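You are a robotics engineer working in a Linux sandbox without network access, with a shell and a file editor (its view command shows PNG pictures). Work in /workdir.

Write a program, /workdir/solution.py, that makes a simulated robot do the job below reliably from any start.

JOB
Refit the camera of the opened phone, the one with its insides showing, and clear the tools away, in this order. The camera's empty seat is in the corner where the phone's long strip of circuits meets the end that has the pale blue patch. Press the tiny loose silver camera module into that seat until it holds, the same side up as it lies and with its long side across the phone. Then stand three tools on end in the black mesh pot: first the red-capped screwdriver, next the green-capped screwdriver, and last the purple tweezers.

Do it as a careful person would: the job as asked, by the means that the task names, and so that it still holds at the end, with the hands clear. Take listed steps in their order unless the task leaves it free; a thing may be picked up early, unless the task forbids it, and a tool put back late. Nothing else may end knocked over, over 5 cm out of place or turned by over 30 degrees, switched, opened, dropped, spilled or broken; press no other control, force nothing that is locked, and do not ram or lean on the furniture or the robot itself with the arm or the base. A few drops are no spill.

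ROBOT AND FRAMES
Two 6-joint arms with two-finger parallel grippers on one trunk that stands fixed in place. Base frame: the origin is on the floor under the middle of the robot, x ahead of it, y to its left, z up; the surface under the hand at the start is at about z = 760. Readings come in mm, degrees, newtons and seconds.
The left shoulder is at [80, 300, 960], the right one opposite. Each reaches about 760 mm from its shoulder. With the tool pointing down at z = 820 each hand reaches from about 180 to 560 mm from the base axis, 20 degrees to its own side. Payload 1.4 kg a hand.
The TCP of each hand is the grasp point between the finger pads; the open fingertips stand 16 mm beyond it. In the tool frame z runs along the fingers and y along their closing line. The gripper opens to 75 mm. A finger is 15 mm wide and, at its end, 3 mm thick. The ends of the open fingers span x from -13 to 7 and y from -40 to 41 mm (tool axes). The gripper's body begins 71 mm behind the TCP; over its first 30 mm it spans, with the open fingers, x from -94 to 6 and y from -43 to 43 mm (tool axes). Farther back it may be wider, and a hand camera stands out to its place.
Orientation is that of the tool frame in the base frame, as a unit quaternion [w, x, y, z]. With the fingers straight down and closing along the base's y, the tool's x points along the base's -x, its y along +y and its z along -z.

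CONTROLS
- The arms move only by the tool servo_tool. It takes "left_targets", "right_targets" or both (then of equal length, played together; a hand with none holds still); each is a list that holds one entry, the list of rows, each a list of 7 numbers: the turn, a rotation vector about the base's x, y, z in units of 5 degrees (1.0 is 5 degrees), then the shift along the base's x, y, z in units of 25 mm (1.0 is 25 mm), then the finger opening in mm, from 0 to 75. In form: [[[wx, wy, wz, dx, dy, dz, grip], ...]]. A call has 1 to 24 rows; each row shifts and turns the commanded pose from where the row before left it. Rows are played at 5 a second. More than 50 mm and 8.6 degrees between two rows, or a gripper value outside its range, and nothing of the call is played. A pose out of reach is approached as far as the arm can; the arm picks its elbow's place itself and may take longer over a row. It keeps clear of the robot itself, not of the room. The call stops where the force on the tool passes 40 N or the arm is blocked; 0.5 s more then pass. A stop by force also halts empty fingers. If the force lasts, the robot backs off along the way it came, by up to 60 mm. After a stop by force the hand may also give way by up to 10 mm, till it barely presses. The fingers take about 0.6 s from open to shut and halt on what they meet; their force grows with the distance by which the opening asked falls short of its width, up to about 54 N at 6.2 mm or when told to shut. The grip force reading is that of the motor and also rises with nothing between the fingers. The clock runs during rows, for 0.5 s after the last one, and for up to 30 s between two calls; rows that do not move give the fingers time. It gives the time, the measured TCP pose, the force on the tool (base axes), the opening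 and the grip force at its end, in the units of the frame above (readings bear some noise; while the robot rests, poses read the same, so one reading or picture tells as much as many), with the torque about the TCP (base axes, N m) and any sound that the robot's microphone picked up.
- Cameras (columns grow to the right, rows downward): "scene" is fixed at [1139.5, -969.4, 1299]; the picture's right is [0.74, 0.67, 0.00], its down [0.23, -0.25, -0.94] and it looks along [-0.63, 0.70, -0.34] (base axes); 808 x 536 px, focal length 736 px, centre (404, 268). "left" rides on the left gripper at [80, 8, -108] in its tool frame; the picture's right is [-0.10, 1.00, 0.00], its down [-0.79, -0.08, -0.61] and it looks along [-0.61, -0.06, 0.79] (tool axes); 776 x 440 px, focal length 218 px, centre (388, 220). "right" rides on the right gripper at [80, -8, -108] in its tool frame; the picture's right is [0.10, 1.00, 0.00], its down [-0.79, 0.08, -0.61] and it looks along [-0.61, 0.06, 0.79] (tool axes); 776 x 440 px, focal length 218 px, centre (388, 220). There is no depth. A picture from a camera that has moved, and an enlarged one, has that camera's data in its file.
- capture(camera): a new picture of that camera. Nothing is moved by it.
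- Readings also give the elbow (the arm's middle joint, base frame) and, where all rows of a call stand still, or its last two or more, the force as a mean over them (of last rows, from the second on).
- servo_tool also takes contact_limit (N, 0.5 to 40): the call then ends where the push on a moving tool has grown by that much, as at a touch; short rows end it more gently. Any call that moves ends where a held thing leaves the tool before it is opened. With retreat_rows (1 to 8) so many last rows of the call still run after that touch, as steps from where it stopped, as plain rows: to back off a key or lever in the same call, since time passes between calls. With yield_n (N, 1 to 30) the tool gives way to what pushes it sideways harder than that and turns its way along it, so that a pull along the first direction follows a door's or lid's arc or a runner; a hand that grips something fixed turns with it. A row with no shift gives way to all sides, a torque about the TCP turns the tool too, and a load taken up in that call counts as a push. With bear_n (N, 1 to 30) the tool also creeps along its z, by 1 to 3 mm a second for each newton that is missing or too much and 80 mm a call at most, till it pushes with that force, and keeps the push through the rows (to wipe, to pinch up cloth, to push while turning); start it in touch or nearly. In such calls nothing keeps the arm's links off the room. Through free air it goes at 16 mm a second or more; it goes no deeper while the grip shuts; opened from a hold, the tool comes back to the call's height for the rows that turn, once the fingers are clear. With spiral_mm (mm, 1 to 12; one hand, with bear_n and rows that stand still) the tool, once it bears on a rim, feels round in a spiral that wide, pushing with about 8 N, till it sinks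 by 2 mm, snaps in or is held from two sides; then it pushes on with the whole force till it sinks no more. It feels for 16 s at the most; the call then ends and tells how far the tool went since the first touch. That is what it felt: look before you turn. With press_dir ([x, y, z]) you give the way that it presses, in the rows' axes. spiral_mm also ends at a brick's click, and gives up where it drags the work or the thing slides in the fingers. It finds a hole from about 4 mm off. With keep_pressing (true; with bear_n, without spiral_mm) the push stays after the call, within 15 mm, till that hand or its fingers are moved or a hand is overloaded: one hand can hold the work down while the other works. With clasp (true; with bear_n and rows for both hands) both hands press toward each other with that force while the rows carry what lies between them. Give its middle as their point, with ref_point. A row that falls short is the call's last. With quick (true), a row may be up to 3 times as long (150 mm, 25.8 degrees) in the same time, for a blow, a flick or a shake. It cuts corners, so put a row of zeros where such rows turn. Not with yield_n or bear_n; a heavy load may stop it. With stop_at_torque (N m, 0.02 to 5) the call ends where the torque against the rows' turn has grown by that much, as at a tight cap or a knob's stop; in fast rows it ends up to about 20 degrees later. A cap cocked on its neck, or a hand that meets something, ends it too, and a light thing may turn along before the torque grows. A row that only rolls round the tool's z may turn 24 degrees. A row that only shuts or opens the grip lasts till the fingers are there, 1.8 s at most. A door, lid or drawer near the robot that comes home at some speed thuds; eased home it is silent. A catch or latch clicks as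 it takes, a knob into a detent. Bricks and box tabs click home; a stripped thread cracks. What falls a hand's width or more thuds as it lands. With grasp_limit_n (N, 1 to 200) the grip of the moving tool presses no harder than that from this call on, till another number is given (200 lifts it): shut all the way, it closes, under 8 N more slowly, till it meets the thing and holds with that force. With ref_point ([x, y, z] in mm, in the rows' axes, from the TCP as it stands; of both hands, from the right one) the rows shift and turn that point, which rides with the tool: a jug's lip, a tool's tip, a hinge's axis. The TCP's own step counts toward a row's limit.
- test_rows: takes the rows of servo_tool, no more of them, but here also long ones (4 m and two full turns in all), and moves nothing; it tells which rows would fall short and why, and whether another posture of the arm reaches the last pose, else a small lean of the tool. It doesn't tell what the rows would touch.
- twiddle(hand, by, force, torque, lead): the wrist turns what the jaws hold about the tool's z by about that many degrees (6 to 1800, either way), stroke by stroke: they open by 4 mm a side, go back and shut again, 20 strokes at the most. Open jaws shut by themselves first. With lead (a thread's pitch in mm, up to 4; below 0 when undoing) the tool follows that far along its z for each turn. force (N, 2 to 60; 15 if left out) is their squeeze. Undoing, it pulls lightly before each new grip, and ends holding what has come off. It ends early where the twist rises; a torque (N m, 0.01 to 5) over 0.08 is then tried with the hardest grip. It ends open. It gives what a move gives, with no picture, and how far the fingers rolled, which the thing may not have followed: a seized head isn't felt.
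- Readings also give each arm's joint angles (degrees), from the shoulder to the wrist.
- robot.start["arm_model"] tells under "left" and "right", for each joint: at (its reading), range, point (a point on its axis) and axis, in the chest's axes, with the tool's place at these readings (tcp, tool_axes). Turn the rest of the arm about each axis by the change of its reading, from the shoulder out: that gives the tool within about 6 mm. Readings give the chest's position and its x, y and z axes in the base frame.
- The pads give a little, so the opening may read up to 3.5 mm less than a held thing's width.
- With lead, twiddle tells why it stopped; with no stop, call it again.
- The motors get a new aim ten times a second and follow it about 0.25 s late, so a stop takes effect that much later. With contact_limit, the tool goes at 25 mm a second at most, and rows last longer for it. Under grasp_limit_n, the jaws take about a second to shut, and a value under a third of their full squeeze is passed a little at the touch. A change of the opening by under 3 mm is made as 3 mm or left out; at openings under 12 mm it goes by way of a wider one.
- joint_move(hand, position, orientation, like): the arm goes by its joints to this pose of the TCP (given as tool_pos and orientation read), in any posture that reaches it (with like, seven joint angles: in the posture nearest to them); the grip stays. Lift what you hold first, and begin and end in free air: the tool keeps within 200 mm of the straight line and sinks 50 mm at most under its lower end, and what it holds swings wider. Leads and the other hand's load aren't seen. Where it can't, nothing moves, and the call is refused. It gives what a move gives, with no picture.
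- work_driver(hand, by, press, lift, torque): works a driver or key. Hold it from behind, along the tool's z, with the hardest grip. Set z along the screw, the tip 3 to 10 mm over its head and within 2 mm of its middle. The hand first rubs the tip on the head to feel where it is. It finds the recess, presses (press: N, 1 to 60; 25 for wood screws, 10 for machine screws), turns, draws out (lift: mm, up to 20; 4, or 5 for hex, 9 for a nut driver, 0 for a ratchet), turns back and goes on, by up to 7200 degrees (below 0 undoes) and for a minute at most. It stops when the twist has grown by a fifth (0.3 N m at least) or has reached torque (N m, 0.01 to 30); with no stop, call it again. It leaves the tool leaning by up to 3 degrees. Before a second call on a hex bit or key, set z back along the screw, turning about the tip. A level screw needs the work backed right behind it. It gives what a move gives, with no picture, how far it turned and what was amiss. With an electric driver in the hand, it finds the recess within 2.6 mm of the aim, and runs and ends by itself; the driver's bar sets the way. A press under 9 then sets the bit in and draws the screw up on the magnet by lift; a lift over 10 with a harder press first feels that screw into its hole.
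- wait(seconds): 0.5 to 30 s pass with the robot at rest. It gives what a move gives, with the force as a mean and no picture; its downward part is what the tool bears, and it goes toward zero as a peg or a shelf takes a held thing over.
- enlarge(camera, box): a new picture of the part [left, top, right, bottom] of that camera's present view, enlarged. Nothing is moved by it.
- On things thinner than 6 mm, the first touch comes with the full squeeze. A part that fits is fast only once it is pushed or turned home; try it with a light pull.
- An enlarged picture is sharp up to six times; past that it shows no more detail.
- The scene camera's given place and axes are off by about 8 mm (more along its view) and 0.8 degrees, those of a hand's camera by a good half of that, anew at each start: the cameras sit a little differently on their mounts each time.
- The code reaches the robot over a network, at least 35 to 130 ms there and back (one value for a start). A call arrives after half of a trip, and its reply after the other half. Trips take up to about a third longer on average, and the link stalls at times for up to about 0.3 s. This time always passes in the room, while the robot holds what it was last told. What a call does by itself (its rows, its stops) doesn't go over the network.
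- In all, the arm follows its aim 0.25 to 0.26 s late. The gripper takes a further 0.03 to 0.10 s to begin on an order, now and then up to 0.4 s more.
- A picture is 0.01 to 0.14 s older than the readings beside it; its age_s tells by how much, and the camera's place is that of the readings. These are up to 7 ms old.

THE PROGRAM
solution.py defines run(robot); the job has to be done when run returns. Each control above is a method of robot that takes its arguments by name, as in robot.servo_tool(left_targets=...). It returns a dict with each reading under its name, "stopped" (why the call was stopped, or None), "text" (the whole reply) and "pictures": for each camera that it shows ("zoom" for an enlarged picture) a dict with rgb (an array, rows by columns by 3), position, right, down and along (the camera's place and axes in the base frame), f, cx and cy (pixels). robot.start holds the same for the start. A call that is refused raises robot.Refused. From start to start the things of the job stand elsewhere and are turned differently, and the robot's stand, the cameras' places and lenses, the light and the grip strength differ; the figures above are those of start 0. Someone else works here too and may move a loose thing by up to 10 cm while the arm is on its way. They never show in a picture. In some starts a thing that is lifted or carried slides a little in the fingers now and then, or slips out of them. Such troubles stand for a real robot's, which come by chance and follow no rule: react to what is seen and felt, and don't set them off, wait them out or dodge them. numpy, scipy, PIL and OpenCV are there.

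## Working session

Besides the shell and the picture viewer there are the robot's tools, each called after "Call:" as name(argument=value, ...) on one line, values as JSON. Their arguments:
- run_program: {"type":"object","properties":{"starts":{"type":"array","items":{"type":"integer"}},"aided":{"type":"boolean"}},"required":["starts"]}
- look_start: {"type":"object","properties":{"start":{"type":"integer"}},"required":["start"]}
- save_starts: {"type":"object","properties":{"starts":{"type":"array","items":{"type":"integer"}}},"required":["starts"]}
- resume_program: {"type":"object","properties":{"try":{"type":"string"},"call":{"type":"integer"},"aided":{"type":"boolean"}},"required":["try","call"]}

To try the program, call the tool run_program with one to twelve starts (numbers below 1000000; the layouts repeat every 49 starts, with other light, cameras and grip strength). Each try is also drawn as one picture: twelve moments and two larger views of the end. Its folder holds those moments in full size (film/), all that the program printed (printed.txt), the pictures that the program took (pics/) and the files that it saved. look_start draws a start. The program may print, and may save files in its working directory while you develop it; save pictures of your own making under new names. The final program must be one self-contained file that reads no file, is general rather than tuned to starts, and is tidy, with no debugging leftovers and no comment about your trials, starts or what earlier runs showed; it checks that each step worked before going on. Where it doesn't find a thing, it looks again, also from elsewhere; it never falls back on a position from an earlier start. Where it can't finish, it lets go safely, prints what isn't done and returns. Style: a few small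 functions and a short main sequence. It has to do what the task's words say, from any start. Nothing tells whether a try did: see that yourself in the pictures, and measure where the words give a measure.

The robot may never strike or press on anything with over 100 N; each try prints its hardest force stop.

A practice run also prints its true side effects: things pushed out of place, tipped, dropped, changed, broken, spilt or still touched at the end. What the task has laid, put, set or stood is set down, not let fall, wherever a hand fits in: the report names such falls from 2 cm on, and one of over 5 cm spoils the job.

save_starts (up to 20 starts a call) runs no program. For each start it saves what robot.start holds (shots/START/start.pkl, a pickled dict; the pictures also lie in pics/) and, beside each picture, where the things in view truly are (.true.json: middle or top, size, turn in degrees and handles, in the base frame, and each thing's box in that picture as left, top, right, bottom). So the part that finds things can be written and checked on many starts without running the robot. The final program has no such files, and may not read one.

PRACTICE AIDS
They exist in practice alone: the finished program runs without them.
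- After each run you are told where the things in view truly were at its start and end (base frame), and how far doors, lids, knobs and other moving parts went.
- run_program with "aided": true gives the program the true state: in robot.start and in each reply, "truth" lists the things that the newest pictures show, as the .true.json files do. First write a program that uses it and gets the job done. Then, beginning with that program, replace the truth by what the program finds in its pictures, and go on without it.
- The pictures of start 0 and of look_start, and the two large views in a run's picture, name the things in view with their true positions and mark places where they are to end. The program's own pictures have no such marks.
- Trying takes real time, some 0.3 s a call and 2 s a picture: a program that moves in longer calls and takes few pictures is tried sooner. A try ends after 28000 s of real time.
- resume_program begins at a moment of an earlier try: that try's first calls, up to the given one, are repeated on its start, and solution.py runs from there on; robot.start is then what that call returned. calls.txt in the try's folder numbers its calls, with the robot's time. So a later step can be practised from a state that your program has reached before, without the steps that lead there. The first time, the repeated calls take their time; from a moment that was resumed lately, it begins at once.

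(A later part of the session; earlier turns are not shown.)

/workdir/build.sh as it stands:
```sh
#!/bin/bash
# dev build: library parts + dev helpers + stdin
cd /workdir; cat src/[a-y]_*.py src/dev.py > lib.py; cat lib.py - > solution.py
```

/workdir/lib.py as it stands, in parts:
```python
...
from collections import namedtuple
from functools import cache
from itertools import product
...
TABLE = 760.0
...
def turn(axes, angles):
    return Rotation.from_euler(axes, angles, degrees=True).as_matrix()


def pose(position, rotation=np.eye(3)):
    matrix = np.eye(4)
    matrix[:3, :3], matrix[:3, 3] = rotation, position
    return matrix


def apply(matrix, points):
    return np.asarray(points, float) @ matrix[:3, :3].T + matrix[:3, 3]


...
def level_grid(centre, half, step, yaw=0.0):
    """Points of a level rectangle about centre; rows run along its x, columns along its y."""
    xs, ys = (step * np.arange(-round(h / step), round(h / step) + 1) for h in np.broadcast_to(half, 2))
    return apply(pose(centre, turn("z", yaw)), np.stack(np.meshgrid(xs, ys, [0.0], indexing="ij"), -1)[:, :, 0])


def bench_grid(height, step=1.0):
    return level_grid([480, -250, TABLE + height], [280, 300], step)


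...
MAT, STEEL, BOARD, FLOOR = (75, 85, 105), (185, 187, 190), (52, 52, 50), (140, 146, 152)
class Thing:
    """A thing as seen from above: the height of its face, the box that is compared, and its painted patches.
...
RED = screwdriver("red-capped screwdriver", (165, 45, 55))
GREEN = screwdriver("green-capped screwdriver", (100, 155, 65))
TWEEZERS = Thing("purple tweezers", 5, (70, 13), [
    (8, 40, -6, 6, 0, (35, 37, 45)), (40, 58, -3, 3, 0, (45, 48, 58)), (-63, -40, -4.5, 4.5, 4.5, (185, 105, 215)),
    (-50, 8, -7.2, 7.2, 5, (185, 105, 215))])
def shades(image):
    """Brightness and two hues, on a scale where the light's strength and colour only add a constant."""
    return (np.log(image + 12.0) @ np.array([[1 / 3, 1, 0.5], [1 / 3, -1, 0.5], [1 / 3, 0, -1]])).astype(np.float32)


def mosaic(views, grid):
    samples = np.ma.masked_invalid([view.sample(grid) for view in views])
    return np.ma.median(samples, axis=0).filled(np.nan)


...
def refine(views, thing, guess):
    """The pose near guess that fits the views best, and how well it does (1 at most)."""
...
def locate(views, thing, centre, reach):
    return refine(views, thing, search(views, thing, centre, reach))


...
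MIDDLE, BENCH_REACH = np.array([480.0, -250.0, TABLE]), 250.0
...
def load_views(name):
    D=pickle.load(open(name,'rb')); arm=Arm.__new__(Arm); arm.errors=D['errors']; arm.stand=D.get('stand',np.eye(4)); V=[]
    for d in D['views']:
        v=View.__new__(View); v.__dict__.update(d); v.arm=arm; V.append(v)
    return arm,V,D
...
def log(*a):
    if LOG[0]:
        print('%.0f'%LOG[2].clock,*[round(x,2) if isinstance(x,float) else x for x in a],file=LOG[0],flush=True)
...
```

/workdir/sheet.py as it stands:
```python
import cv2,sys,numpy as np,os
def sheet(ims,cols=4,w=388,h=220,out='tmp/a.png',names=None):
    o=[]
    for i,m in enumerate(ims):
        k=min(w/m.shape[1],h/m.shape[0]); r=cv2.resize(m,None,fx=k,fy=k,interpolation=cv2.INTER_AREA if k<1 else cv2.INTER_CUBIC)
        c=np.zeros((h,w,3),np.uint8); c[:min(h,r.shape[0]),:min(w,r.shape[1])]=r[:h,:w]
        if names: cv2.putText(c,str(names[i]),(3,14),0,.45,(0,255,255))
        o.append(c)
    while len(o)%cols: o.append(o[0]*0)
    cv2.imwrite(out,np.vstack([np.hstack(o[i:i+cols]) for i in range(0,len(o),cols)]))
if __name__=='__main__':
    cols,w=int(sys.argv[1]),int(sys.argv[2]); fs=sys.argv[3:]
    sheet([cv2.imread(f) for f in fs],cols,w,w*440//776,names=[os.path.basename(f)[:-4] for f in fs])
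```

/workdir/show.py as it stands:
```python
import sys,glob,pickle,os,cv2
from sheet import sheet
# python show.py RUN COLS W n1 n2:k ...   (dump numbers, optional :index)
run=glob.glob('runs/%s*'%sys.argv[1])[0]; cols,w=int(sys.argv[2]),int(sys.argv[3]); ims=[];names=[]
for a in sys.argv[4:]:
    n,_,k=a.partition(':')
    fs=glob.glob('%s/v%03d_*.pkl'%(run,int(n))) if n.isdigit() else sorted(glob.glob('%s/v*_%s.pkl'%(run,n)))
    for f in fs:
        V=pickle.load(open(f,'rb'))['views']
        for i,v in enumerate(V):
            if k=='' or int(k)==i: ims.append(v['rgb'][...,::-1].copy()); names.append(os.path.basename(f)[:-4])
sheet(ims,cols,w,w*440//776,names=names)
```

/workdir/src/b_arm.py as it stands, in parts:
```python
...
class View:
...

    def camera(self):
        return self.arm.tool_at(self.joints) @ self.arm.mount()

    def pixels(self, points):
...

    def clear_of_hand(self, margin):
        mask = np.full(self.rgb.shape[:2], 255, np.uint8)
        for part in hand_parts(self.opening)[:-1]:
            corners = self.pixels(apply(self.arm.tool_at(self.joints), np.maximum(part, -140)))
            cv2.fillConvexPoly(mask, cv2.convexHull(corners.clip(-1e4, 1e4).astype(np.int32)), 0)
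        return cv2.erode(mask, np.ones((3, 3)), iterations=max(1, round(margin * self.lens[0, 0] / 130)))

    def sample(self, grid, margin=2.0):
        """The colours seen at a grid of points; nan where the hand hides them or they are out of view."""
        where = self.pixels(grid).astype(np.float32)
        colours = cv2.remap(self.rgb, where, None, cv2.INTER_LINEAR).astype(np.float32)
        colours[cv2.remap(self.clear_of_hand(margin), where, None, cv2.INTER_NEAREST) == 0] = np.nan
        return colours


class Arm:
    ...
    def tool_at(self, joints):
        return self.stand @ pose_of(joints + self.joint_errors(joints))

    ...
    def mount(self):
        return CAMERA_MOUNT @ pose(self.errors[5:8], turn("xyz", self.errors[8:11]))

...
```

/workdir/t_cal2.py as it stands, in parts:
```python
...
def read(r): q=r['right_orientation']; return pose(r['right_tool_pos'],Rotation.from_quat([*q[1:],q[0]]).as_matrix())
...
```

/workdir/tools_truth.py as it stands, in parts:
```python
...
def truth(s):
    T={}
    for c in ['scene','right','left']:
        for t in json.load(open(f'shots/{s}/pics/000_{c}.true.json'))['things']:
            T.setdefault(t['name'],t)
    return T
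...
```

View /workdir/tmp/a.png

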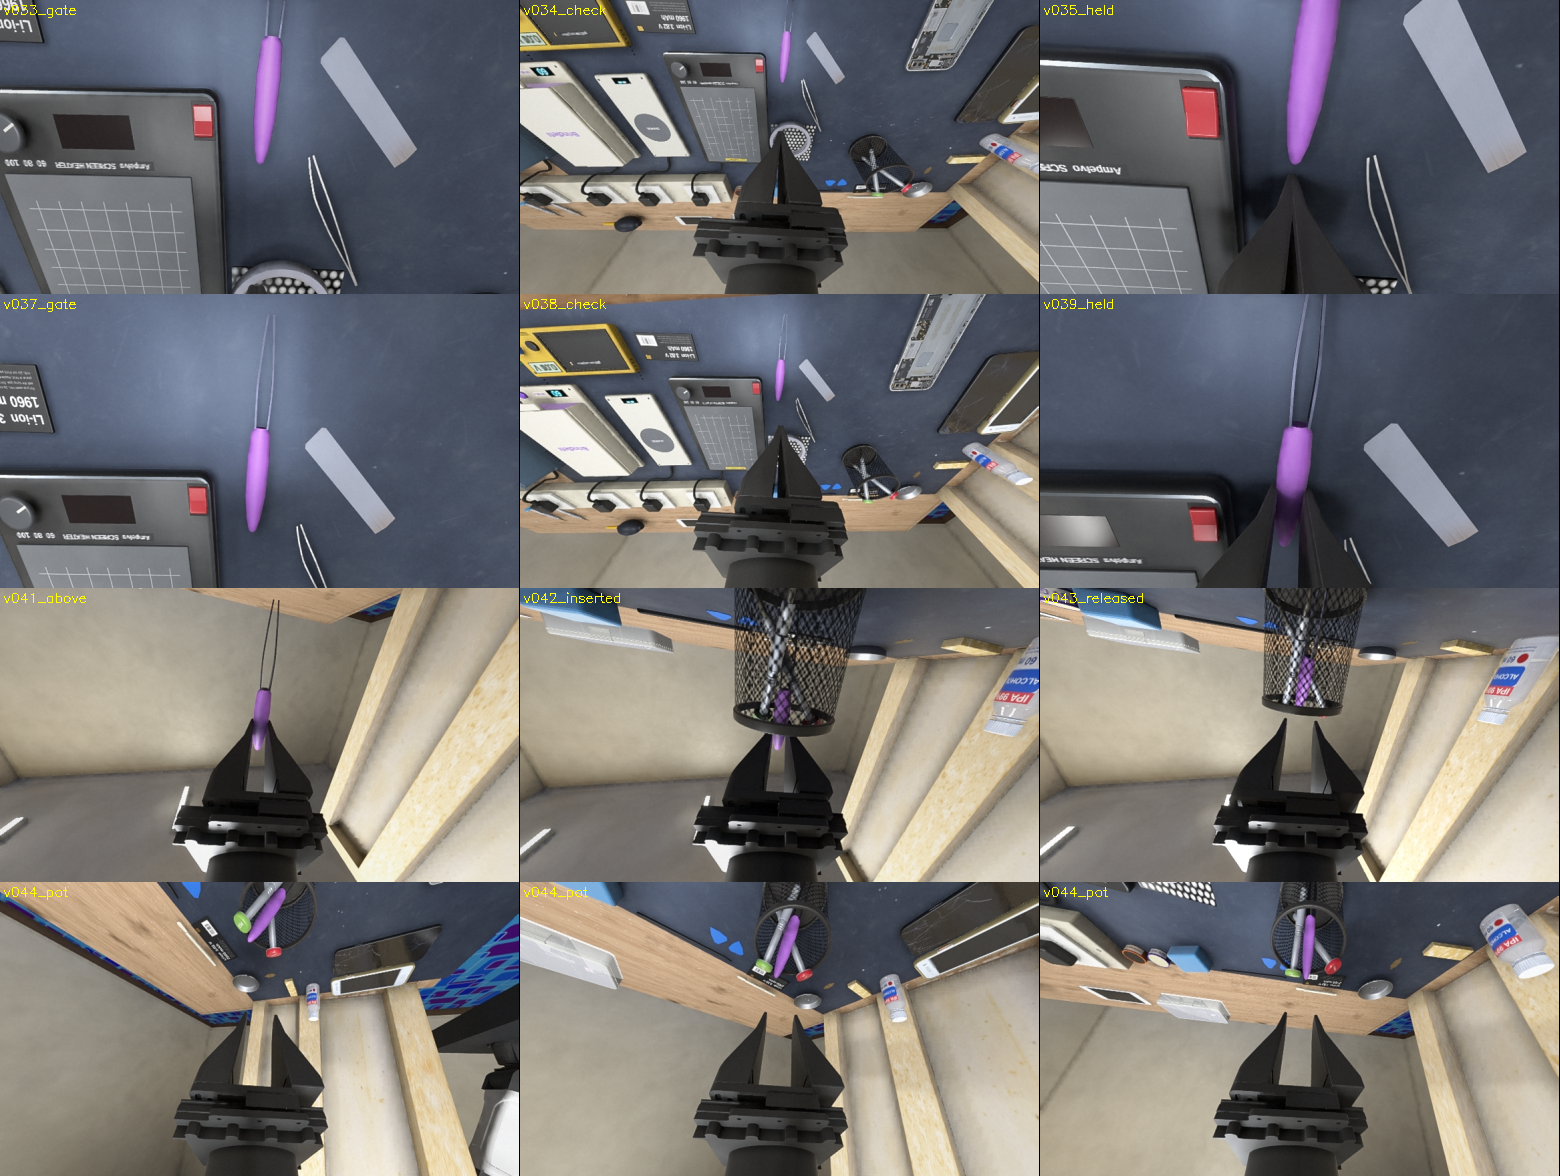

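```bash
cd /workdir; cat > t_shape.py <<'E'
from lib import *
from sheet import sheet
ims=[]
for f,T,p in [('v033_gate',TWEEZERS,(349.05,-376.08,765,171.3)),('v037_gate',TWEEZERS,(349.05,-376.08,765,171.3)),('v036_over',TWEEZERS,(349.05,-376.08,765,171.3)),('v011_gate',RED,(403.84,-266.55,767,-172.1)),('v010_over',RED,(403.84,-266.55,767,-172.1)),('v024_gate',GREEN,(407.37,-309.81,767,-173.4)),('v023_over',GREEN,(407.37,-309.81,767,-173.4))]:
    arm,V,D=load_views('runs/016_start13/%s.pkl'%f)
    g=level_grid(p[:3],(80,20),0.2,p[3]); m=np.nan_to_num(mosaic(V,g)).astype(np.uint8).transpose(1,0,2)[...,::-1].copy()
    for x in range(-80,81,10): cv2.line(m,(int((x+80)*5),0),(int((x+80)*5),12 if x else 25),(0,255,255)); 
    for y in range(-20,21,5): cv2.line(m,(0,(y+20)*5),(10,(y+20)*5),(0,255,255))
    ims.append(m)
    if T is TWEEZERS:
        s=shades(mosaic(V,g)); pur=(s[...,1]-np.nanmedian(s[...,1]))>0.35
        print(f,[ (x,round(pur[(x+80)*5].sum()/5,1)) for x in range(-66,14,4)])
sheet(ims,2,801,201)
E
python t_shape.py; cat t_find.py; cat tools_truth.py | head -30
```

```text
v033_gate [(-66, np.float64(0.0)), (-62, np.float64(5.4)), (-58, np.float64(7.8)), (-54, np.float64(10.0)), (-50, np.float64(10.8)), (-46, np.float64(11.8)), (-42, np.float64(12.8)), (-38, np.float64(13.8)), (-34, np.float64(14.0)), (-30, np.float64(14.2)), (-26, np.float64(14.4)), (-22, np.float64(14.4)), (-18, np.float64(14.6)), (-14, np.float64(14.8)), (-10, np.float64(14.4)), (-6, np.float64(13.6)), (-2, np.float64(13.0)), (2, np.float64(12.2)), (6, np.float64(8.0)), (10, np.float64(0.0))]
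v037_gate [(-66, np.float64(0.0)), (-62, np.float64(5.0)), (-58, np.float64(8.0)), (-54, np.float64(10.0)), (-50, np.float64(11.0)), (-46, np.float64(12.0)), (-42, np.float64(13.0)), (-38, np.float64(14.2)), (-34, np.float64(14.4)), (-30, np.float64(14.6)), (-26, np.float64(14.4)), (-22, np.float64(14.6)), (-18, np.float64(14.6)), (-14, np.float64(14.8)), (-10, np.float64(14.6)), (-6, np.float64(13.8)), (-2, np.float64(13.2)), (2, np.float64(12.6)), (6, np.float64(9.6)), (10, np.float64(0.0))]
v036_over [(-66, np.float64(0.0)), (-62, np.float64(4.6)), (-58, np.float64(8.2)), (-54, np.float64(9.6)), (-50, np.float64(11.6)), (-46, np.float64(12.2)), (-42, np.float64(13.4)), (-38, np.float64(14.6)), (-34, np.float64(15.2)), (-30, np.float64(15.4)), (-26, np.float64(15.4)), (-22, np.float64(15.6)), (-18, np.float64(16.0)), (-14, np.float64(15.4)), (-10, np.float64(15.0)), (-6, np.float64(14.4)), (-2, np.float64(13.6)), (2, np.float64(12.8)), (6, np.float64(8.8)), (10, np.float64(0.0))]
from lib import *
from tools_truth import truth
for s in [0,3,11,31,46,21]:
    arm,V,D=load_views(f'tmp/cal{s}.pkl'); T=truth(s)
    for th,n in [(PHONE,'opened phone'),(MODULE,'camera module'),(POT,'pen pot'),(RED,RED.name),(GREEN,GREEN.name),(TWEEZERS,TWEEZERS.name)]:
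        t0=time.time(); p=search(V[:12],th,[480,-250],230); t1=time.time(); p,sc=refine(V[:12],th,p); t2=time.time()
        _,s1=refine(V[11:12],th,p)
        print(s,n[:8],p[:2,3]-T[n]['centre'][:2],'yaw %.1f/%d'%(yaw_of(p),T[n]['yaw']),'%.2f %.2f'%(sc,s1),'t %.1f %.1f'%(t1-t0,t2-t1))
import json,pickle,glob
def truth(s):
    T={}
    for c in ['scene','right','left']:
        for t in json.load(open(f'shots/{s}/pics/000_{c}.true.json'))['things']:
            T.setdefault(t['name'],t)
    return T
if __name__=='__main__':
    names=set()
    for s in range(49):
        T=truth(s); names|=set(T)
        st=pickle.load(open(f'shots/{s}/start.pkl','rb'))
        o=[]
        for n in ['opened phone','camera module','pen pot','red-capped screwdriver','green-capped screwdriver','purple tweezers','white phone']:
            t=T.get(n)
            o.append('%4d %4d %3d %4d'%(*t['centre'],t['yaw']) if t else '-'*18)
        print('%2d'%s,' | '.join(o),st['right_tool_pos'])
    print(names)
```

View /workdir/tmp/a.png

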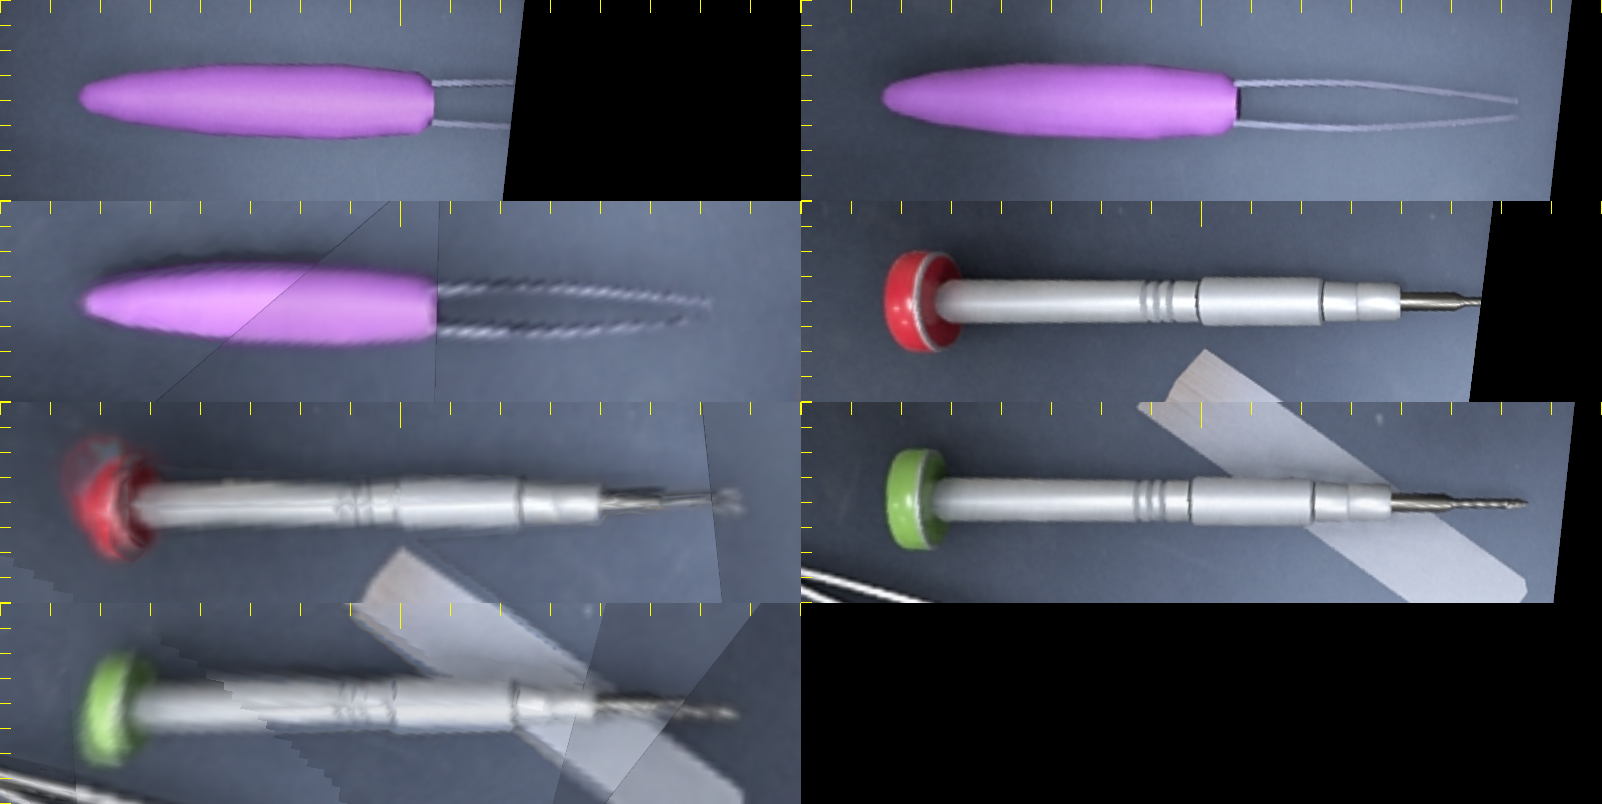

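```bash
cd /workdir; cat > t_find.py <<'E'
from lib import *
import lib,glob
from tools_truth import truth
PURPLE=(185,110,220)
def sd(name,cap,w,half=12):
    return Thing(name,7,(68,half),[(37,63,-1.2,1.2,0,(110,110,110)),(10,38,-3.8,3.8,0,STEEL),(-54,22,-4.7,4.7,0,STEEL),(-63,-52,-9.7,9.7,4,cap)],weights=w)
def tw(w): return Thing('purple tweezers',5,(68,12),[(-64,-50,-3.3,3.3,3.3,PURPLE),(-57,-40,-5.3,5.3,5,PURPLE),(-47,0,-7.3,7.3,7,PURPLE),(-10,7,-6.2,6.2,2,PURPLE)],weights=w)
sets=[(s,load_views(f'tmp/cal{s}.pkl')[1][:12]) for s in [0,3,11,31,46,21]]+[(13,load_views('runs/016_start13/v%03d_over.pkl'%k)[1]) for k in (2,10)]
cands=[sd(RED.name,(175,45,55),(1,2,1)),sd(RED.name,(175,45,55),(.6,2,1)),sd(GREEN.name,(110,165,70),(1,3.5,2)),sd(GREEN.name,(110,165,70),(.6,3.5,2)),tw((1,1,1)),tw((.4,1,1))]
om=lib.mosaic
for th in cands:
    o=[]
    for s,V in sets:
        T=truth(s)[th.name]; lib.mosaic=om
        p,sc=locate(V,th,MIDDLE,250); e=np.linalg.norm(p[:2,3]-T['centre'][:2])
        fl=refine(V,th,p@pose([-55,0,0],turn('z',180)))[1] if 'twee' in th.name else 0
        def mm(views,grid):
            m=om(views,grid); l=apply(np.linalg.inv(p),grid); k=(np.abs(l[...,0])<72)&(np.abs(l[...,1])<14); m[k]=np.nan; return m
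        lib.mosaic=mm; q,neg=locate(V,th,MIDDLE,250)
        o.append('%.2f/%.2f%s e%d'%(sc,neg,'/f%.2f'%fl if fl else '',e))
    print(th.name[:6],th.weights,' '.join(o),flush=True)
E
time python t_find.py
```

```text
red-ca [1. 2. 1.] 0.78/0.69 e7 0.79/0.67 e11 0.76/0.67 e10 0.82/0.68 e7 0.84/0.68 e9 0.83/0.72 e11 0.79/0.64 e25 0.76/0.64 e25
red-ca [0.6 2.  1. ] 0.82/0.77 e7 0.81/0.74 e11 0.81/0.76 e126 0.86/0.75 e7 0.87/0.76 e9 0.86/0.78 e11 0.82/0.75 e25 0.79/0.72 e25
green- [1.  3.5 2. ] 0.66/0.44 e7 0.66/0.46 e11 0.60/0.42 e10 0.64/0.43 e8 0.67/0.48 e10 0.68/0.47 e11 0.65/0.46 e25 0.64/0.46 e26
green- [0.6 3.5 2. ] 0.73/0.40 e7 0.71/0.41 e11 0.64/0.47 e10 0.72/0.46 e8 0.74/0.43 e9 0.75/0.43 e11 0.72/0.47 e26 0.71/0.43 e26
purple [1. 1. 1.] 0.77/0.51/f0.67 e1 0.77/0.51/f0.76 e58 0.57/0.48/f0.56 e5 0.73/0.44/f0.71 e4 0.81/0.46/f0.79 e6 0.86/0.48/f0.86 e49 0.85/0.48/f0.79 e71 0.85/0.49/f0.84 e71
purple [0.4 1.  1. ] 0.82/0.44/f0.75 e2 0.76/0.52/f0.75 e58 0.59/0.17/f0.59 e5 0.77/0.25/f0.76 e3 0.81/0.50/f0.80 e5 0.87/0.53/f0.87 e4 0.89/0.55/f0.88 e18 0.89/0.60/f0.86 e17
real	8m16.264s
user	8m12.974s
sys	0m15.157s
```

```bash
cd /workdir; cat > t_shape.py <<'E'
from lib import *
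from sheet import sheet
from tools_truth import truth
ims=[]
for s in [0,3,11,31,46,21]:
    V=load_views(f'tmp/cal{s}.pkl')[1][:12]; T=truth(s)['purple tweezers']; print(s,T['yaw'],T['centre'],T['size'])
    g=level_grid([*T['centre'][:2],765],(130,65),0.5,T['yaw']); m=np.nan_to_num(mosaic(V,g)).astype(np.uint8).transpose(1,0,2)[...,::-1].copy()
    ims.append(m)
sheet(ims,3,521,261)
E
python t_shape.py; python tools_truth.py | cut -c1-130 | head -49
```

```text
0 -171.0 [478.0, -373.0, 764.0] [127.0, 15.0, 8.0]
3 39.0 [653.0, -313.0, 766.0] [127.0, 15.0, 8.0]
11 180.0 [373.0, -416.0, 764.0] [127.0, 15.0, 8.0]
31 39.0 [503.0, -313.0, 766.0] [127.0, 15.0, 8.0]
46 39.0 [503.0, -313.0, 766.0] [127.0, 15.0, 8.0]
21 18.0 [621.0, -237.0, 764.0] [127.0, 15.0, 8.0]
 0  419 -161 763  144 |  540 -170 761  -82 |  624 -197 809  109 |  478 -267 766   87 |  482 -310 766   87 |  478 -373 764 -171 |  
 1  437 -137 763   45 |  540 -170 761  -82 |  605 -201 809    5 |  478 -267 766   87 |  482 -310 766   87 |  603 -313 766   39 | -
 2  333 -148 763 -142 |  440 -170 761  -82 |  518 -181 809  -61 |  378 -267 766   87 |  382 -310 766   87 |  503 -313 766   39 | -
 3  477 -140 763   21 |  590 -170 761  -82 |  666 -122 809   70 |  528 -267 766   87 |  532 -310 766   87 |  653 -313 766   39 | -
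 4  360 -139 763   34 |  490 -170 761  -82 |  566 -195 809 -149 |  428 -267 766   87 |  432 -310 766   87 |  409 -369 764 -176 | -
 5  328 -150 763   87 |  490 -170 761  -82 |  588 -185 809   89 |  428 -267 766   87 |  432 -310 766   87 |  553 -313 766   39 | -
 6  464 -142 763  -83 |  540 -170 761  -82 |  649 -185 809  -96 |  478 -267 766   87 |  482 -310 766   87 |  650 -269 764   -3 |  
 7  368 -156 763  -44 |  490 -170 761  -82 |  591 -202 809  -64 |  428 -267 766   87 |  432 -310 766   87 |  429 -377 764 -173 | -
 8  440 -205 763  102 |  540 -220 761  -82 |  629 -153 809  -99 |  478 -317 766   87 |  482 -360 766   87 |  603 -363 766   39 | -
 9  383 -153 763   54 |  490 -170 761  -82 |  584 -135 809  149 |  428 -267 766   87 |  432 -310 766   87 |  553 -313 766   39 | -
10  402 -142 763  -85 |  490 -170 761  -82 |  568 -186 809  127 |  428 -267 766   87 |  432 -310 766   87 |  410 -370 764 -166 | -
11  387 -155 763    0 |  440 -220 761  -82 |  542 -241 809  -39 |  378 -317 766   87 |  382 -360 766   87 |  373 -416 764  180 | -
12  326 -203 763  110 |  440 -220 761  -82 |  519 -222 809   29 |  378 -317 766   87 |  382 -360 766   87 |  503 -363 766   39 | -
13  309 -148 763  179 |  440 -170 761  -82 |  545 -193 809    8 |  378 -267 766   87 |  382 -310 766   87 |  331 -376 764  172 | -
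14  379 -145 763   84 |  540 -170 761  -82 |  627 -181 809   10 |  478 -267 766   87 |  482 -310 766   87 |  603 -313 766   39 | -
15  373 -187 763 -179 |  490 -170 761  -82 |  598 -196 809 -165 |  428 -267 766   87 |  432 -310 766   87 |  553 -313 766   39 | -
16  338 -156 763  -80 |  440 -170 761  -82 |  522 -117 809  -71 |  378 -267 766   87 |  382 -310 766   87 |  503 -313 766   39 | -
17  414 -192 763  -83 |  490 -220 761  -82 |  579 -197 809   47 |  428 -317 766   87 |  432 -360 766   87 |  553 -363 766   39 | -
18  375 -170 763   14 |  490 -170 761  -82 |  581 -160 809 -111 |  428 -267 766   87 |  432 -310 766   87 |  553 -313 766   39 | -
19  379 -128 763  171 |  490 -170 761  -82 |  580 -165 809   95 |  428 -267 766   87 |  432 -310 766   87 |  553 -313 766   39 | -
20  362 -238 763   -1 |  490 -220 761  -82 |  589 -294 809   23 |  428 -317 766   87 |  432 -360 766   87 |  403 -412 764  176 | -
21  352 -146 763  -93 |  490 -170 761  -82 |  566 -127 809  -63 |  428 -267 766   87 |  432 -310 766   87 |  621 -237 764   18 |  
22  356 -114 763 -176 |  490 -170 761  -82 |  567 -146 809 -166 |  428 -267 766   87 |  432 -310 766   87 |  553 -313 766   39 | -
23  414 -142 763  -83 |  490 -170 761  -82 |  578 -200 809   71 |  428 -267 766   87 |  432 -310 766   87 |  553 -313 766   39 | -
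24  308 -159 763   81 |  440 -170 761  -82 |  549 -168 809 -143 |  378 -267 766   87 |  382 -310 766   87 |  503 -313 766   39 | -
25  403 -159 763   94 |  490 -170 761  -82 |  579 -113 809   53 |  428 -267 766   87 |  432 -310 766   87 |  553 -313 766   39 | -
26  340 -200 763 -106 |  490 -220 761  -82 |  591 -166 809   36 |  428 -317 766   87 |  432 -360 766   87 |  553 -363 766   39 | -
27  330 -158 763  161 |  440 -170 761  -82 |  528 -129 809 -173 |  378 -267 766   87 |  382 -310 766   87 |  503 -313 766   39 | -
28  388 -145 763 -178 |  490 -170 761  -82 |  580 -191 809  -88 |  428 -267 766   87 |  432 -310 766   87 |  411 -377 764  180 | -
29  367 -161 763  150 |  490 -170 761  -82 |  576 -133 809   76 |  428 -267 766   87 |  432 -310 766   87 |  553 -313 766   39 | -
30  333 -138 763 -150 |  440 -170 761  -82 |  528 -184 809  143 |  378 -267 766   87 |  382 -310 766   87 |  503 -313 766   39 | -
31  330 -177 763  -17 |  440 -170 761  -82 |  511 -188 809  -98 |  378 -267 766   87 |  382 -310 766   87 |  503 -313 766   39 | -
32  406 -166 763 -174 |  540 -170 761  -82 |  617 -167 809  114 |  478 -267 766   87 |  482 -310 766   87 |  603 -313 766   39 | -
33  414 -223 763   -4 |  540 -220 761  -82 |  614 -239 809 -110 |  478 -317 766   87 |  482 -360 766   87 |  603 -363 766   39 | -
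34  377 -207 763    8 |  490 -220 761  -82 |  586 -261 809   84 |  428 -317 766   87 |  432 -360 766   87 |  553 -363 766   39 | -
35  426 -120 763 -160 |  540 -170 761  -82 |  632 -161 809  -53 |  478 -267 766   87 |  482 -310 766   87 |  603 -313 766   39 | -
36  422 -144 763  157 |  540 -170 761  -82 |  611 -125 809  -91 |  478 -267 766   87 |  482 -310 766   87 |  634 -241 764   49 |  
37  405 -156 763 -100 |  490 -170 761  -82 |  569 -185 809 -132 |  428 -267 766   87 |  432 -310 766   87 |  553 -313 766   39 | -
38  374 -182 763   -9 |  490 -170 761  -82 |  597 -131 809   14 |  428 -267 766   87 |  432 -310 766   87 |  553 -313 766   39 | -
39  372 -134 763 -179 |  490 -170 761  -82 |  561 -194 809   91 |  428 -267 766   87 |  432 -310 766   87 |  553 -313 766   39 | -
40  374 -168 763   29 |  490 -170 761  -82 |  594 -199 809  -22 |  428 -267 766   87 |  432 -310 766   87 |  401 -369 764 -173 | -
41  411 -142 763  -74 |  540 -170 761  -82 |  636 -204 809  107 |  478 -267 766   87 |  482 -310 766   87 |  603 -313 766   39 | -
42  399 -140 763  -92 |  490 -170 761  -82 |  599 -186 809   32 |  428 -267 766   87 |  432 -310 766   87 |  553 -313 766   39 | -
43  351 -146 763   81 |  490 -170 761  -82 |  592 -186 809 -179 |  428 -267 766   87 |  432 -310 766   87 |  553 -313 766   39 | -
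44  357 -100 763  179 |  440 -170 761  -82 |  516 -180 809  -86 |  378 -267 766   87 |  382 -310 766   87 |  503 -313 766   39 | -
45  431 -103 763   -7 |  490 -170 761  -82 |  585 -161 809  127 |  428 -267 766   87 |  432 -310 766   87 |  553 -313 766   39 | -
46  283 -155 763   97 |  440 -170 761  -82 |  527 -158 809 -126 |  378 -267 766   87 |  382 -310 766   87 |  503 -313 766   39 | -
47  381 -189 763  177 |  490 -170 761  -82 |  586 -152 809 -174 |  428 -267 766   87 |  432 -310 766   87 |  376 -376 764  173 | -
48  360 -143 763  155 |  490 -170 761  -82 |  593 -164 809   38 |  428 -267 766   87 |  432 -310 766   87 |  432 -372 764  173 | -
```

View /workdir/tmp/a.png

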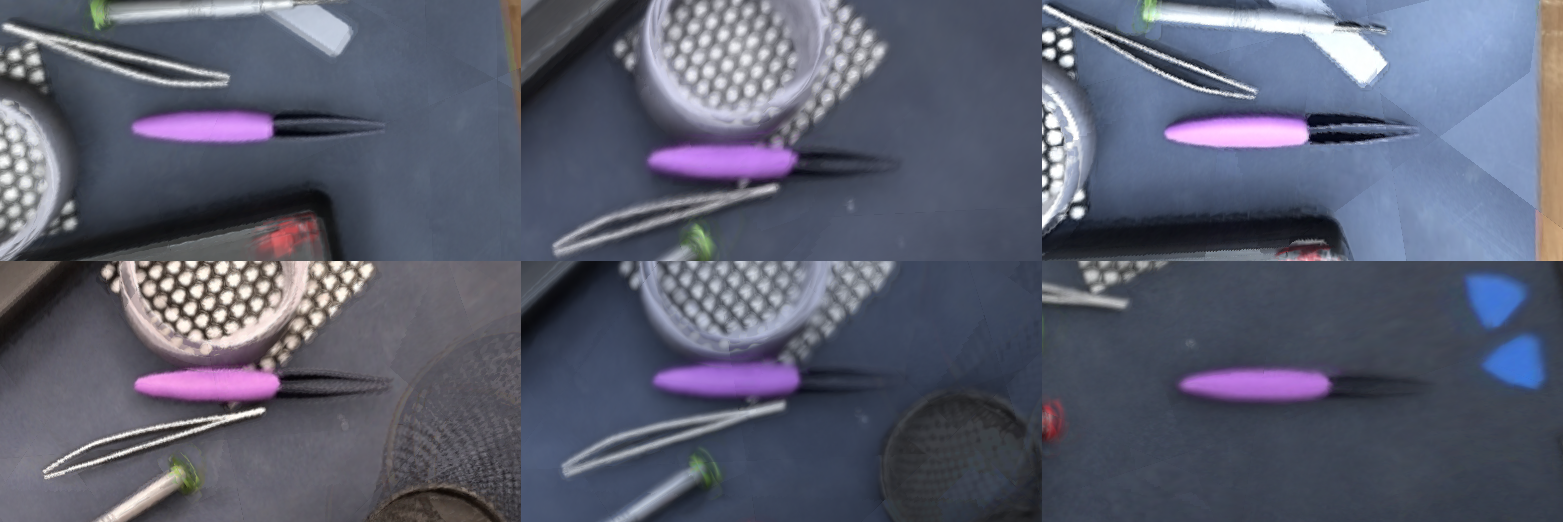

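```bash
cd /workdir
python - <<'E'
from tools_truth import truth
for n,t in truth(31).items(): print(n,t.get('centre'),t.get('size'),t.get('yaw'))
E
cat > src/d_find.py <<'E'
# ---------------------------------------------------------------- finding things

MAT, STEEL, BOARD, FLOOR, PURPLE = (75, 85, 105), (185, 187, 190), (52, 52, 50), (140, 146, 152), (185, 110, 220)


def tint(*weights):
    """A cue that mixes red, green and blue on a scale where the light's strength and colour only add a constant."""
    return lambda image, step: cv2.GaussianBlur(np.float32(np.log(image + 12.0) @ weights), (3, 3), 0.7)


lightness, redness, greenness, warmth = tint(0.33, 0.33, 0.33), tint(1, -1, 0), tint(-0.5, 1, -0.5), tint(0.5, 0.5, -1)


def outlines(image, step):
    """A cue for edges and thin lines, be they light or dark."""
    return cv2.GaussianBlur(np.sqrt(np.hypot(*np.gradient(lightness(image, step)))), None, 1.5 / step)


class Thing:
    """A thing as seen from above: the height of its face, the box that is compared, its cues and painted patches.

    A patch is (x from, x to, y from, y to, corner radius, colour); a tool's working end points along its +x.
    """

    def __init__(self, name, height, half, cues, patches, yaws=360):
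        self.name, self.height, self.half, self.cues, self.patches, self.yaws = name, height, half, cues, patches, yaws

    def drawn(self, step):
        spots = level_grid([0, 0, 0], self.half, step)[..., :2]
        image = np.zeros(spots.shape[:2] + (3,)) + MAT
        for x0, x1, y0, y1, radius, colour in self.patches:
            beyond = np.abs(spots - [(x0 + x1) / 2, (y0 + y1) / 2]) - [(x1 - x0) / 2 - radius, (y1 - y0) / 2 - radius]
            distance = np.linalg.norm(np.maximum(beyond, 0), axis=2) + np.minimum(beyond.max(2), 0) - radius
            image += np.clip(0.5 - distance / (1.5 * step), 0, 1)[..., None] * (colour - image)
        return image


def screwdriver(name, cap, cue):
    return Thing(name, 7, (68, 12), (lightness, cue), [
        (37, 63, -1.2, 1.2, 0, (110, 110, 110)), (10, 38, -3.8, 3.8, 0, STEEL), (-54, 22, -4.7, 4.7, 0, STEEL),
        (-63, -52, -9.7, 9.7, 4, cap)])


PHONE = Thing("phone", 3, (82, 42), (lightness,), [
    (-77.5, 77.5, -37, 37, 9, STEEL), (-75.5, 75.5, -35, 35, 7, FLOOR), (-60.5, 48, 13.5, 34, 0, BOARD),
    (48.5, 74.5, -33, 34, 3, BOARD), (-75.5, -53.5, -32, 6, 1, BOARD), (-73.6, -61.3, 10.2, 27.8, 0, BOARD),
    (-25.5, -2, 15, 33, 0, STEEL), (2.5, 14.5, 26, 33, 0, FLOOR), (-38.5, -18.5, -14, 7, 4, (155, 170, 195)),
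    (-71.5, -62.5, -13, -1, 0, STEEL), (-60.5, -57, -29, -10, 0, FLOOR), (53.5, 67.5, 13, 25, 0, (165, 140, 105)),
    (50.5, 58.5, -7, 4, 0, FLOOR), (67.5, 74.5, -4, 6, 0, FLOOR)])
SEAT_IN_PHONE = pose([-67.5, 19, 0], turn("z", 90))
SEAT = Thing("seat", 1, (10.4, 7.2), (lightness,), [(-20, 20, -20, 20, 0, FLOOR), (-8.8, 8.8, -6.15, 6.15, 0, BOARD)], 180)
MODULE = Thing("camera module", 3, (12, 9), (lightness, warmth), [
    (-8, 8, -5, 5, 0.8, (140, 138, 135)), (-6.7, -1.3, -2.7, 2.7, 2.7, (30, 30, 32)), (1.3, 6.7, -2.7, 2.7, 2.7, (30, 30, 32))], 180)
LENSES = Thing("camera module", 3, (7.6, 4.4), (lightness,), MODULE.patches, 180)
POT = Thing("pot", 6, (50, 50), (lightness, warmth), [(-40, 40, -40, 40, 40, (45, 44, 41)), (-36, 36, -36, 36, 36, (60, 59, 55))], 1)
RED = screwdriver("red-capped screwdriver", (175, 45, 55), redness)
GREEN = screwdriver("green-capped screwdriver", (110, 165, 70), greenness)
TWEEZERS = Thing("purple tweezers", 5, (68, 12), (outlines, greenness), [
    (0, 42, -5.5, -3, 0, BOARD), (0, 42, 3, 5.5, 0, BOARD), (40, 60, -3, 3, 0, BOARD), (-64, -50, -3.3, 3.3, 3.3, PURPLE),
    (-57, -40, -5.3, 5.3, 5, PURPLE), (-47, 0, -7.3, 7.3, 7, PURPLE), (-10, 7, -6.2, 6.2, 2, PURPLE)])


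def mosaic(views, grid):
    """The median of the colours that the views show at a grid of points."""
    samples = np.sort([view.sample(grid) for view in views], axis=0)
    count = np.isfinite(samples).sum(0, keepdims=True)
    return (np.take_along_axis(samples, (count - 1) // 2, 0) + np.take_along_axis(samples, count // 2, 0))[0] / 2


def likeness(image, template):
    seen = np.isfinite(image)
    return max(0.0, np.corrcoef(image[seen], template[seen])[0, 1]) if seen.mean() > 0.3 else 0.0


def search(views, thing, centre, reach):
    """The pose within reach of centre, at any yaw, at which the views look most like the thing."""
    step = np.sqrt(np.prod(thing.half)) / 13
    grid = level_grid([*centre[:2], TABLE + thing.height], reach + max(thing.half), step)
    seen, drawn = mosaic(views, grid), thing.drawn(step)
    seen = np.where(np.isfinite(seen), seen, np.nanmedian(seen, axis=(0, 1)))
    pairs = [(cue(seen, step), cue(drawn, step)) for cue in thing.cues]
    middle, best = (len(seen) - 1) / 2, (-1.0, None)
    for yaw in np.arange(0, thing.yaws, 100 * step / max(thing.half)):
        spin = cv2.getRotationMatrix2D((middle, middle), -yaw, 1)
        scores = [cv2.matchTemplate(cv2.warpAffine(image, spin, image.shape, borderMode=cv2.BORDER_REPLICATE), template,
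                                    cv2.TM_CCOEFF_NORMED).clip(0) for image, template in pairs]
        _, score, _, corner = cv2.minMaxLoc(np.prod(scores, axis=0))
        if score > best[0]:
            offset = step * (np.array(corner[::-1]) + (np.array(drawn.shape[:2]) - 1) / 2 - middle)
            best = score, pose(grid.mean((0, 1)), turn("z", yaw)) @ pose([*offset, 0])
    return best[1]


def refine(views, thing, guess):
    """The pose near guess that fits the views best, and how well it does (1 at most)."""
    step = max(thing.half) / 80
    templates, flat = [cue(thing.drawn(step), step) for cue in thing.cues], level_grid([0, 0, 0], thing.half, step)

    def moved(x):
        return guess @ pose([x[0], x[1], 0], turn("z", np.degrees(x[2] / max(thing.half))))

    def misfit(x):
        seen = mosaic(views, apply(moved(x), flat))
        return -np.prod([likeness(cue(seen, step), template) for cue, template in zip(thing.cues, templates)]) ** (1 / len(templates))

    best = minimize(misfit, np.zeros(3), method="Nelder-Mead",
                    options=dict(initial_simplex=2 * step * np.r_[np.zeros((1, 3)), np.eye(3)], xatol=step / 10, fatol=1e-3))
    return moved(best.x), -best.fun


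def locate(views, thing, centre, reach):
    return refine(views, thing, search(views, thing, centre, reach))


def yaw_of(matrix):
    return np.degrees(np.arctan2(matrix[1, 0], matrix[0, 0]))


E
python - <<'E'
import re
s=open('/workdir/src/b_arm.py').read()
s=s.replace('''    def camera(self):
        return self.arm.tool_at(self.joints) @ self.arm.mount()
''','''    def camera(self):
        return self.arm.tool_at(self.joints) @ self.arm.mount()
''')
s=s.replace("    def clear_of_hand(self, margin):","    @lru_cache(32)\n    def clear_of_hand(self, margin):")
open('/workdir/src/b_arm.py','w').write(s)
s=open('/workdir/src/a_geometry.py').read()
s=s.replace("from functools import cache","from functools import cache, lru_cache")
open('/workdir/src/a_geometry.py','w').write(s)
E
./build.sh </dev/null
cat > t_find.py <<'E'
from lib import *
import lib,glob
from tools_truth import truth
sets=[(s,load_views(f'tmp/cal{s}.pkl')[1][:12]) for s in [0,3,11,31,46,21]]+[(13,load_views('runs/016_start13/v%03d_over.pkl'%k)[1]) for k in (2,)]
om=lib.mosaic
for th,n in [(RED,0),(GREEN,0),(TWEEZERS,0),(PHONE,'opened phone'),(MODULE,0),(POT,'pen pot')]:
    o=[];t0=time.time()
    for s,V in sets:
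        T=truth(s)[n or th.name]; lib.mosaic=om
        p,sc=locate(V,th,MIDDLE,250); e=np.linalg.norm(p[:2,3]-T['centre'][:2])
        fl=refine(V,th,p@pose([-57,0,0],turn('z',180)))[1] if 'twee' in th.name else 0
        def mm(views,grid):
            m=om(views,grid); l=apply(np.linalg.inv(p),grid); k=(np.abs(l[...,0])<th.half[0]+2)&(np.abs(l[...,1])<th.half[1]+2); m[k]=np.nan; return m
        lib.mosaic=mm; q,neg=locate(V,th,MIDDLE,250)
        o.append('%.2f/%.2f%s e%d'%(sc,neg,'/f%.2f'%fl if fl else '',e))
    print(th.name[:6],' '.join(o),'%.1fs'%((time.time()-t0)/len(sets)/2),flush=True)
E
time python t_find.py
```

```text
opened phone [330.0, -177.0, 763.0] [155.0, 74.0, 7.0] -17.0
red-capped screwdriver [378.0, -267.0, 766.0] [10.0, 9.0, 118.0] 87.0
pen pot [511.0, -188.0, 809.0] [80.0, 80.0, 98.0] -98.0
green-capped screwdriver [382.0, -310.0, 766.0] [10.0, 9.0, 118.0] 87.0
purple tweezers [503.0, -313.0, 766.0] [127.0, 15.0, 8.0] 39.0
green swivel cap [443.0, -302.0, 770.0] None None
red swivel cap [439.0, -259.0, 770.0] None None
steel pry card [363.0, -310.0, 760.0] [88.0, 18.0, 0.0] -138.0
steel tweezers leg [448.0, -329.0, 763.0] None None
steel tweezers [443.0, -325.0, 763.0] [115.0, 8.0, 6.0] -154.0
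purple tweezers leg [499.0, -313.0, 766.0] None None
heating plate switch [363.0, -418.0, 780.0] None None
tape roll [516.0, -370.0, 770.0] [90.0, 88.0, 15.0] -160.0
camera module [440.0, -170.0, 761.0] [10.0, 16.0, 3.0] -82.0
bubble wrap [532.0, -366.0, 761.0] None None
screen heating plate [461.0, -494.0, 771.0] [160.0, 235.0, 22.0] -93.0
red-ca 0.83/0.52 e7 0.83/0.50 e11 0.79/0.56 e11 0.85/0.58 e8 0.88/0.56 e10 0.86/0.55 e11 0.81/0.46 e25 0.7s
green- 0.73/0.50 e7 0.73/0.47 e11 0.69/0.50 e10 0.73/0.20 e8 0.76/0.52 e10 0.75/0.52 e11 0.71/0.50 e25 0.7s
purple 0.89/0.33/f0.56 e2 0.76/0.34/f0.50 e16 0.75/0.54/f0.44 e4 0.82/0.28/f0.51 e3 0.76/0.36/f0.52 e5 0.84/0.33/f0.66 e4 0.83/0.32/f0.67 e18 0.9s
phone 0.79/0.54 e1 0.76/0.58 e16 0.76/0.51 e6 0.77/0.44 e3 0.73/0.52 e4 0.74/0.55 e4 0.45/0.48 e347 0.6s
camera 0.84/0.47 e1 0.79/0.44 e18 0.87/0.42 e5 0.85/0.44 e3 0.71/0.45 e5 0.78/0.46 e4 0.87/0.48 e17 1.6s
pot 0.46/0.36 e12 0.51/0.39 e14 0.52/0.34 e7 0.57/0.39 e4 0.43/0.46 e216 0.56/0.36 e3 0.55/0.46 e20 1.2s
real	1m21.043s
user	1m20.709s
sys	0m1.551s
```

```bash
cd /workdir; cat > t_find2.py <<'E'
from lib import *
import lib,glob
from tools_truth import truth
from sheet import sheet
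sets=[(s,load_views(f'tmp/cal{s}.pkl')[1][:12]) for s in [0,3,11,31,46,21]]+[(13,load_views('runs/016_start13/v%03d_over.pkl'%k)[1]) for k in (2,10,45)]
om=lib.mosaic
sheet([np.nan_to_num(mosaic(V,bench_grid(3,1.0))).astype(np.uint8)[::-1,::-1,::-1] for s,V in sets[4:7]],3,520,490)
for th,n,cues in [(PHONE,'opened phone',(lightness,warmth)),(PHONE,'opened phone',(lightness,outlines)),(PHONE,'opened phone',(tint(.9,.9,-.8),)),(POT,'pen pot',(warmth,)),(POT,'pen pot',(tint(.45,.45,-1.05),)),(POT,'pen pot',(tint(.4,.4,-1.1),))]:
    o=[];t0=time.time(); th.cues=cues
    for s,V in sets:
        T=truth(s)[n or th.name]; lib.mosaic=om
        p,sc=locate(V,th,MIDDLE,250); e=np.linalg.norm(p[:2,3]-T['centre'][:2])
        def mm(views,grid):
            m=om(views,grid); l=apply(np.linalg.inv(p),grid); k=(np.abs(l[...,0])<th.half[0]+2)&(np.abs(l[...,1])<th.half[1]+2); m[k]=np.nan; return m
        lib.mosaic=mm; q,neg=locate(V,th,MIDDLE,250)
        o.append('%.2f/%.2f e%d'%(sc,neg,e))
    print(th.name[:6],' '.join(o),'%.1fs'%((time.time()-t0)/len(sets)/2),flush=True)
E
time python t_find2.py
```

```text
phone 0.78/0.30 e1 0.73/0.36 e15 0.78/0.37 e6 0.80/0.37 e2 0.72/0.39 e5 0.76/0.38 e5 0.64/0.32 e18 0.69/0.35 e13 0.68/0.36 e14 0.7s
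phone 0.78/0.30 e1 0.74/0.26 e16 0.77/0.02 e6 0.77/0.00 e2 0.69/0.00 e5 0.71/0.00 e5 0.69/0.00 e17 0.70/0.19 e13 0.68/0.00 e14 0.7s
phone 0.81/0.50 e1 0.77/0.53 e16 0.79/0.44 e6 0.80/0.43 e3 0.74/0.50 e4 0.77/0.51 e4 0.47/0.45 e347 0.74/0.49 e13 0.50/0.71 e345 0.6s
pot 0.91/0.58 e2 0.91/0.64 e19 0.87/0.64 e6 0.90/0.67 e4 0.79/0.58 e70 0.90/0.65 e4 0.90/0.64 e18 0.90/0.65 e18 0.85/0.63 e23 1.0s
pot 0.82/0.57 e3 0.85/0.58 e17 0.82/0.58 e7 0.86/0.56 e4 0.75/0.61 e68 0.86/0.57 e5 0.86/0.58 e21 0.85/0.58 e21 0.81/0.66 e22 1.0s
pot 0.73/0.56 e3 0.78/0.54 e17 0.75/0.58 e7 0.80/0.56 e4 0.70/0.64 e68 0.81/0.52 e6 0.81/0.56 e21 0.80/0.51 e21 0.76/0.56 e21 0.9s
real	1m29.035s
user	1m28.326s
sys	0m0.312s
```

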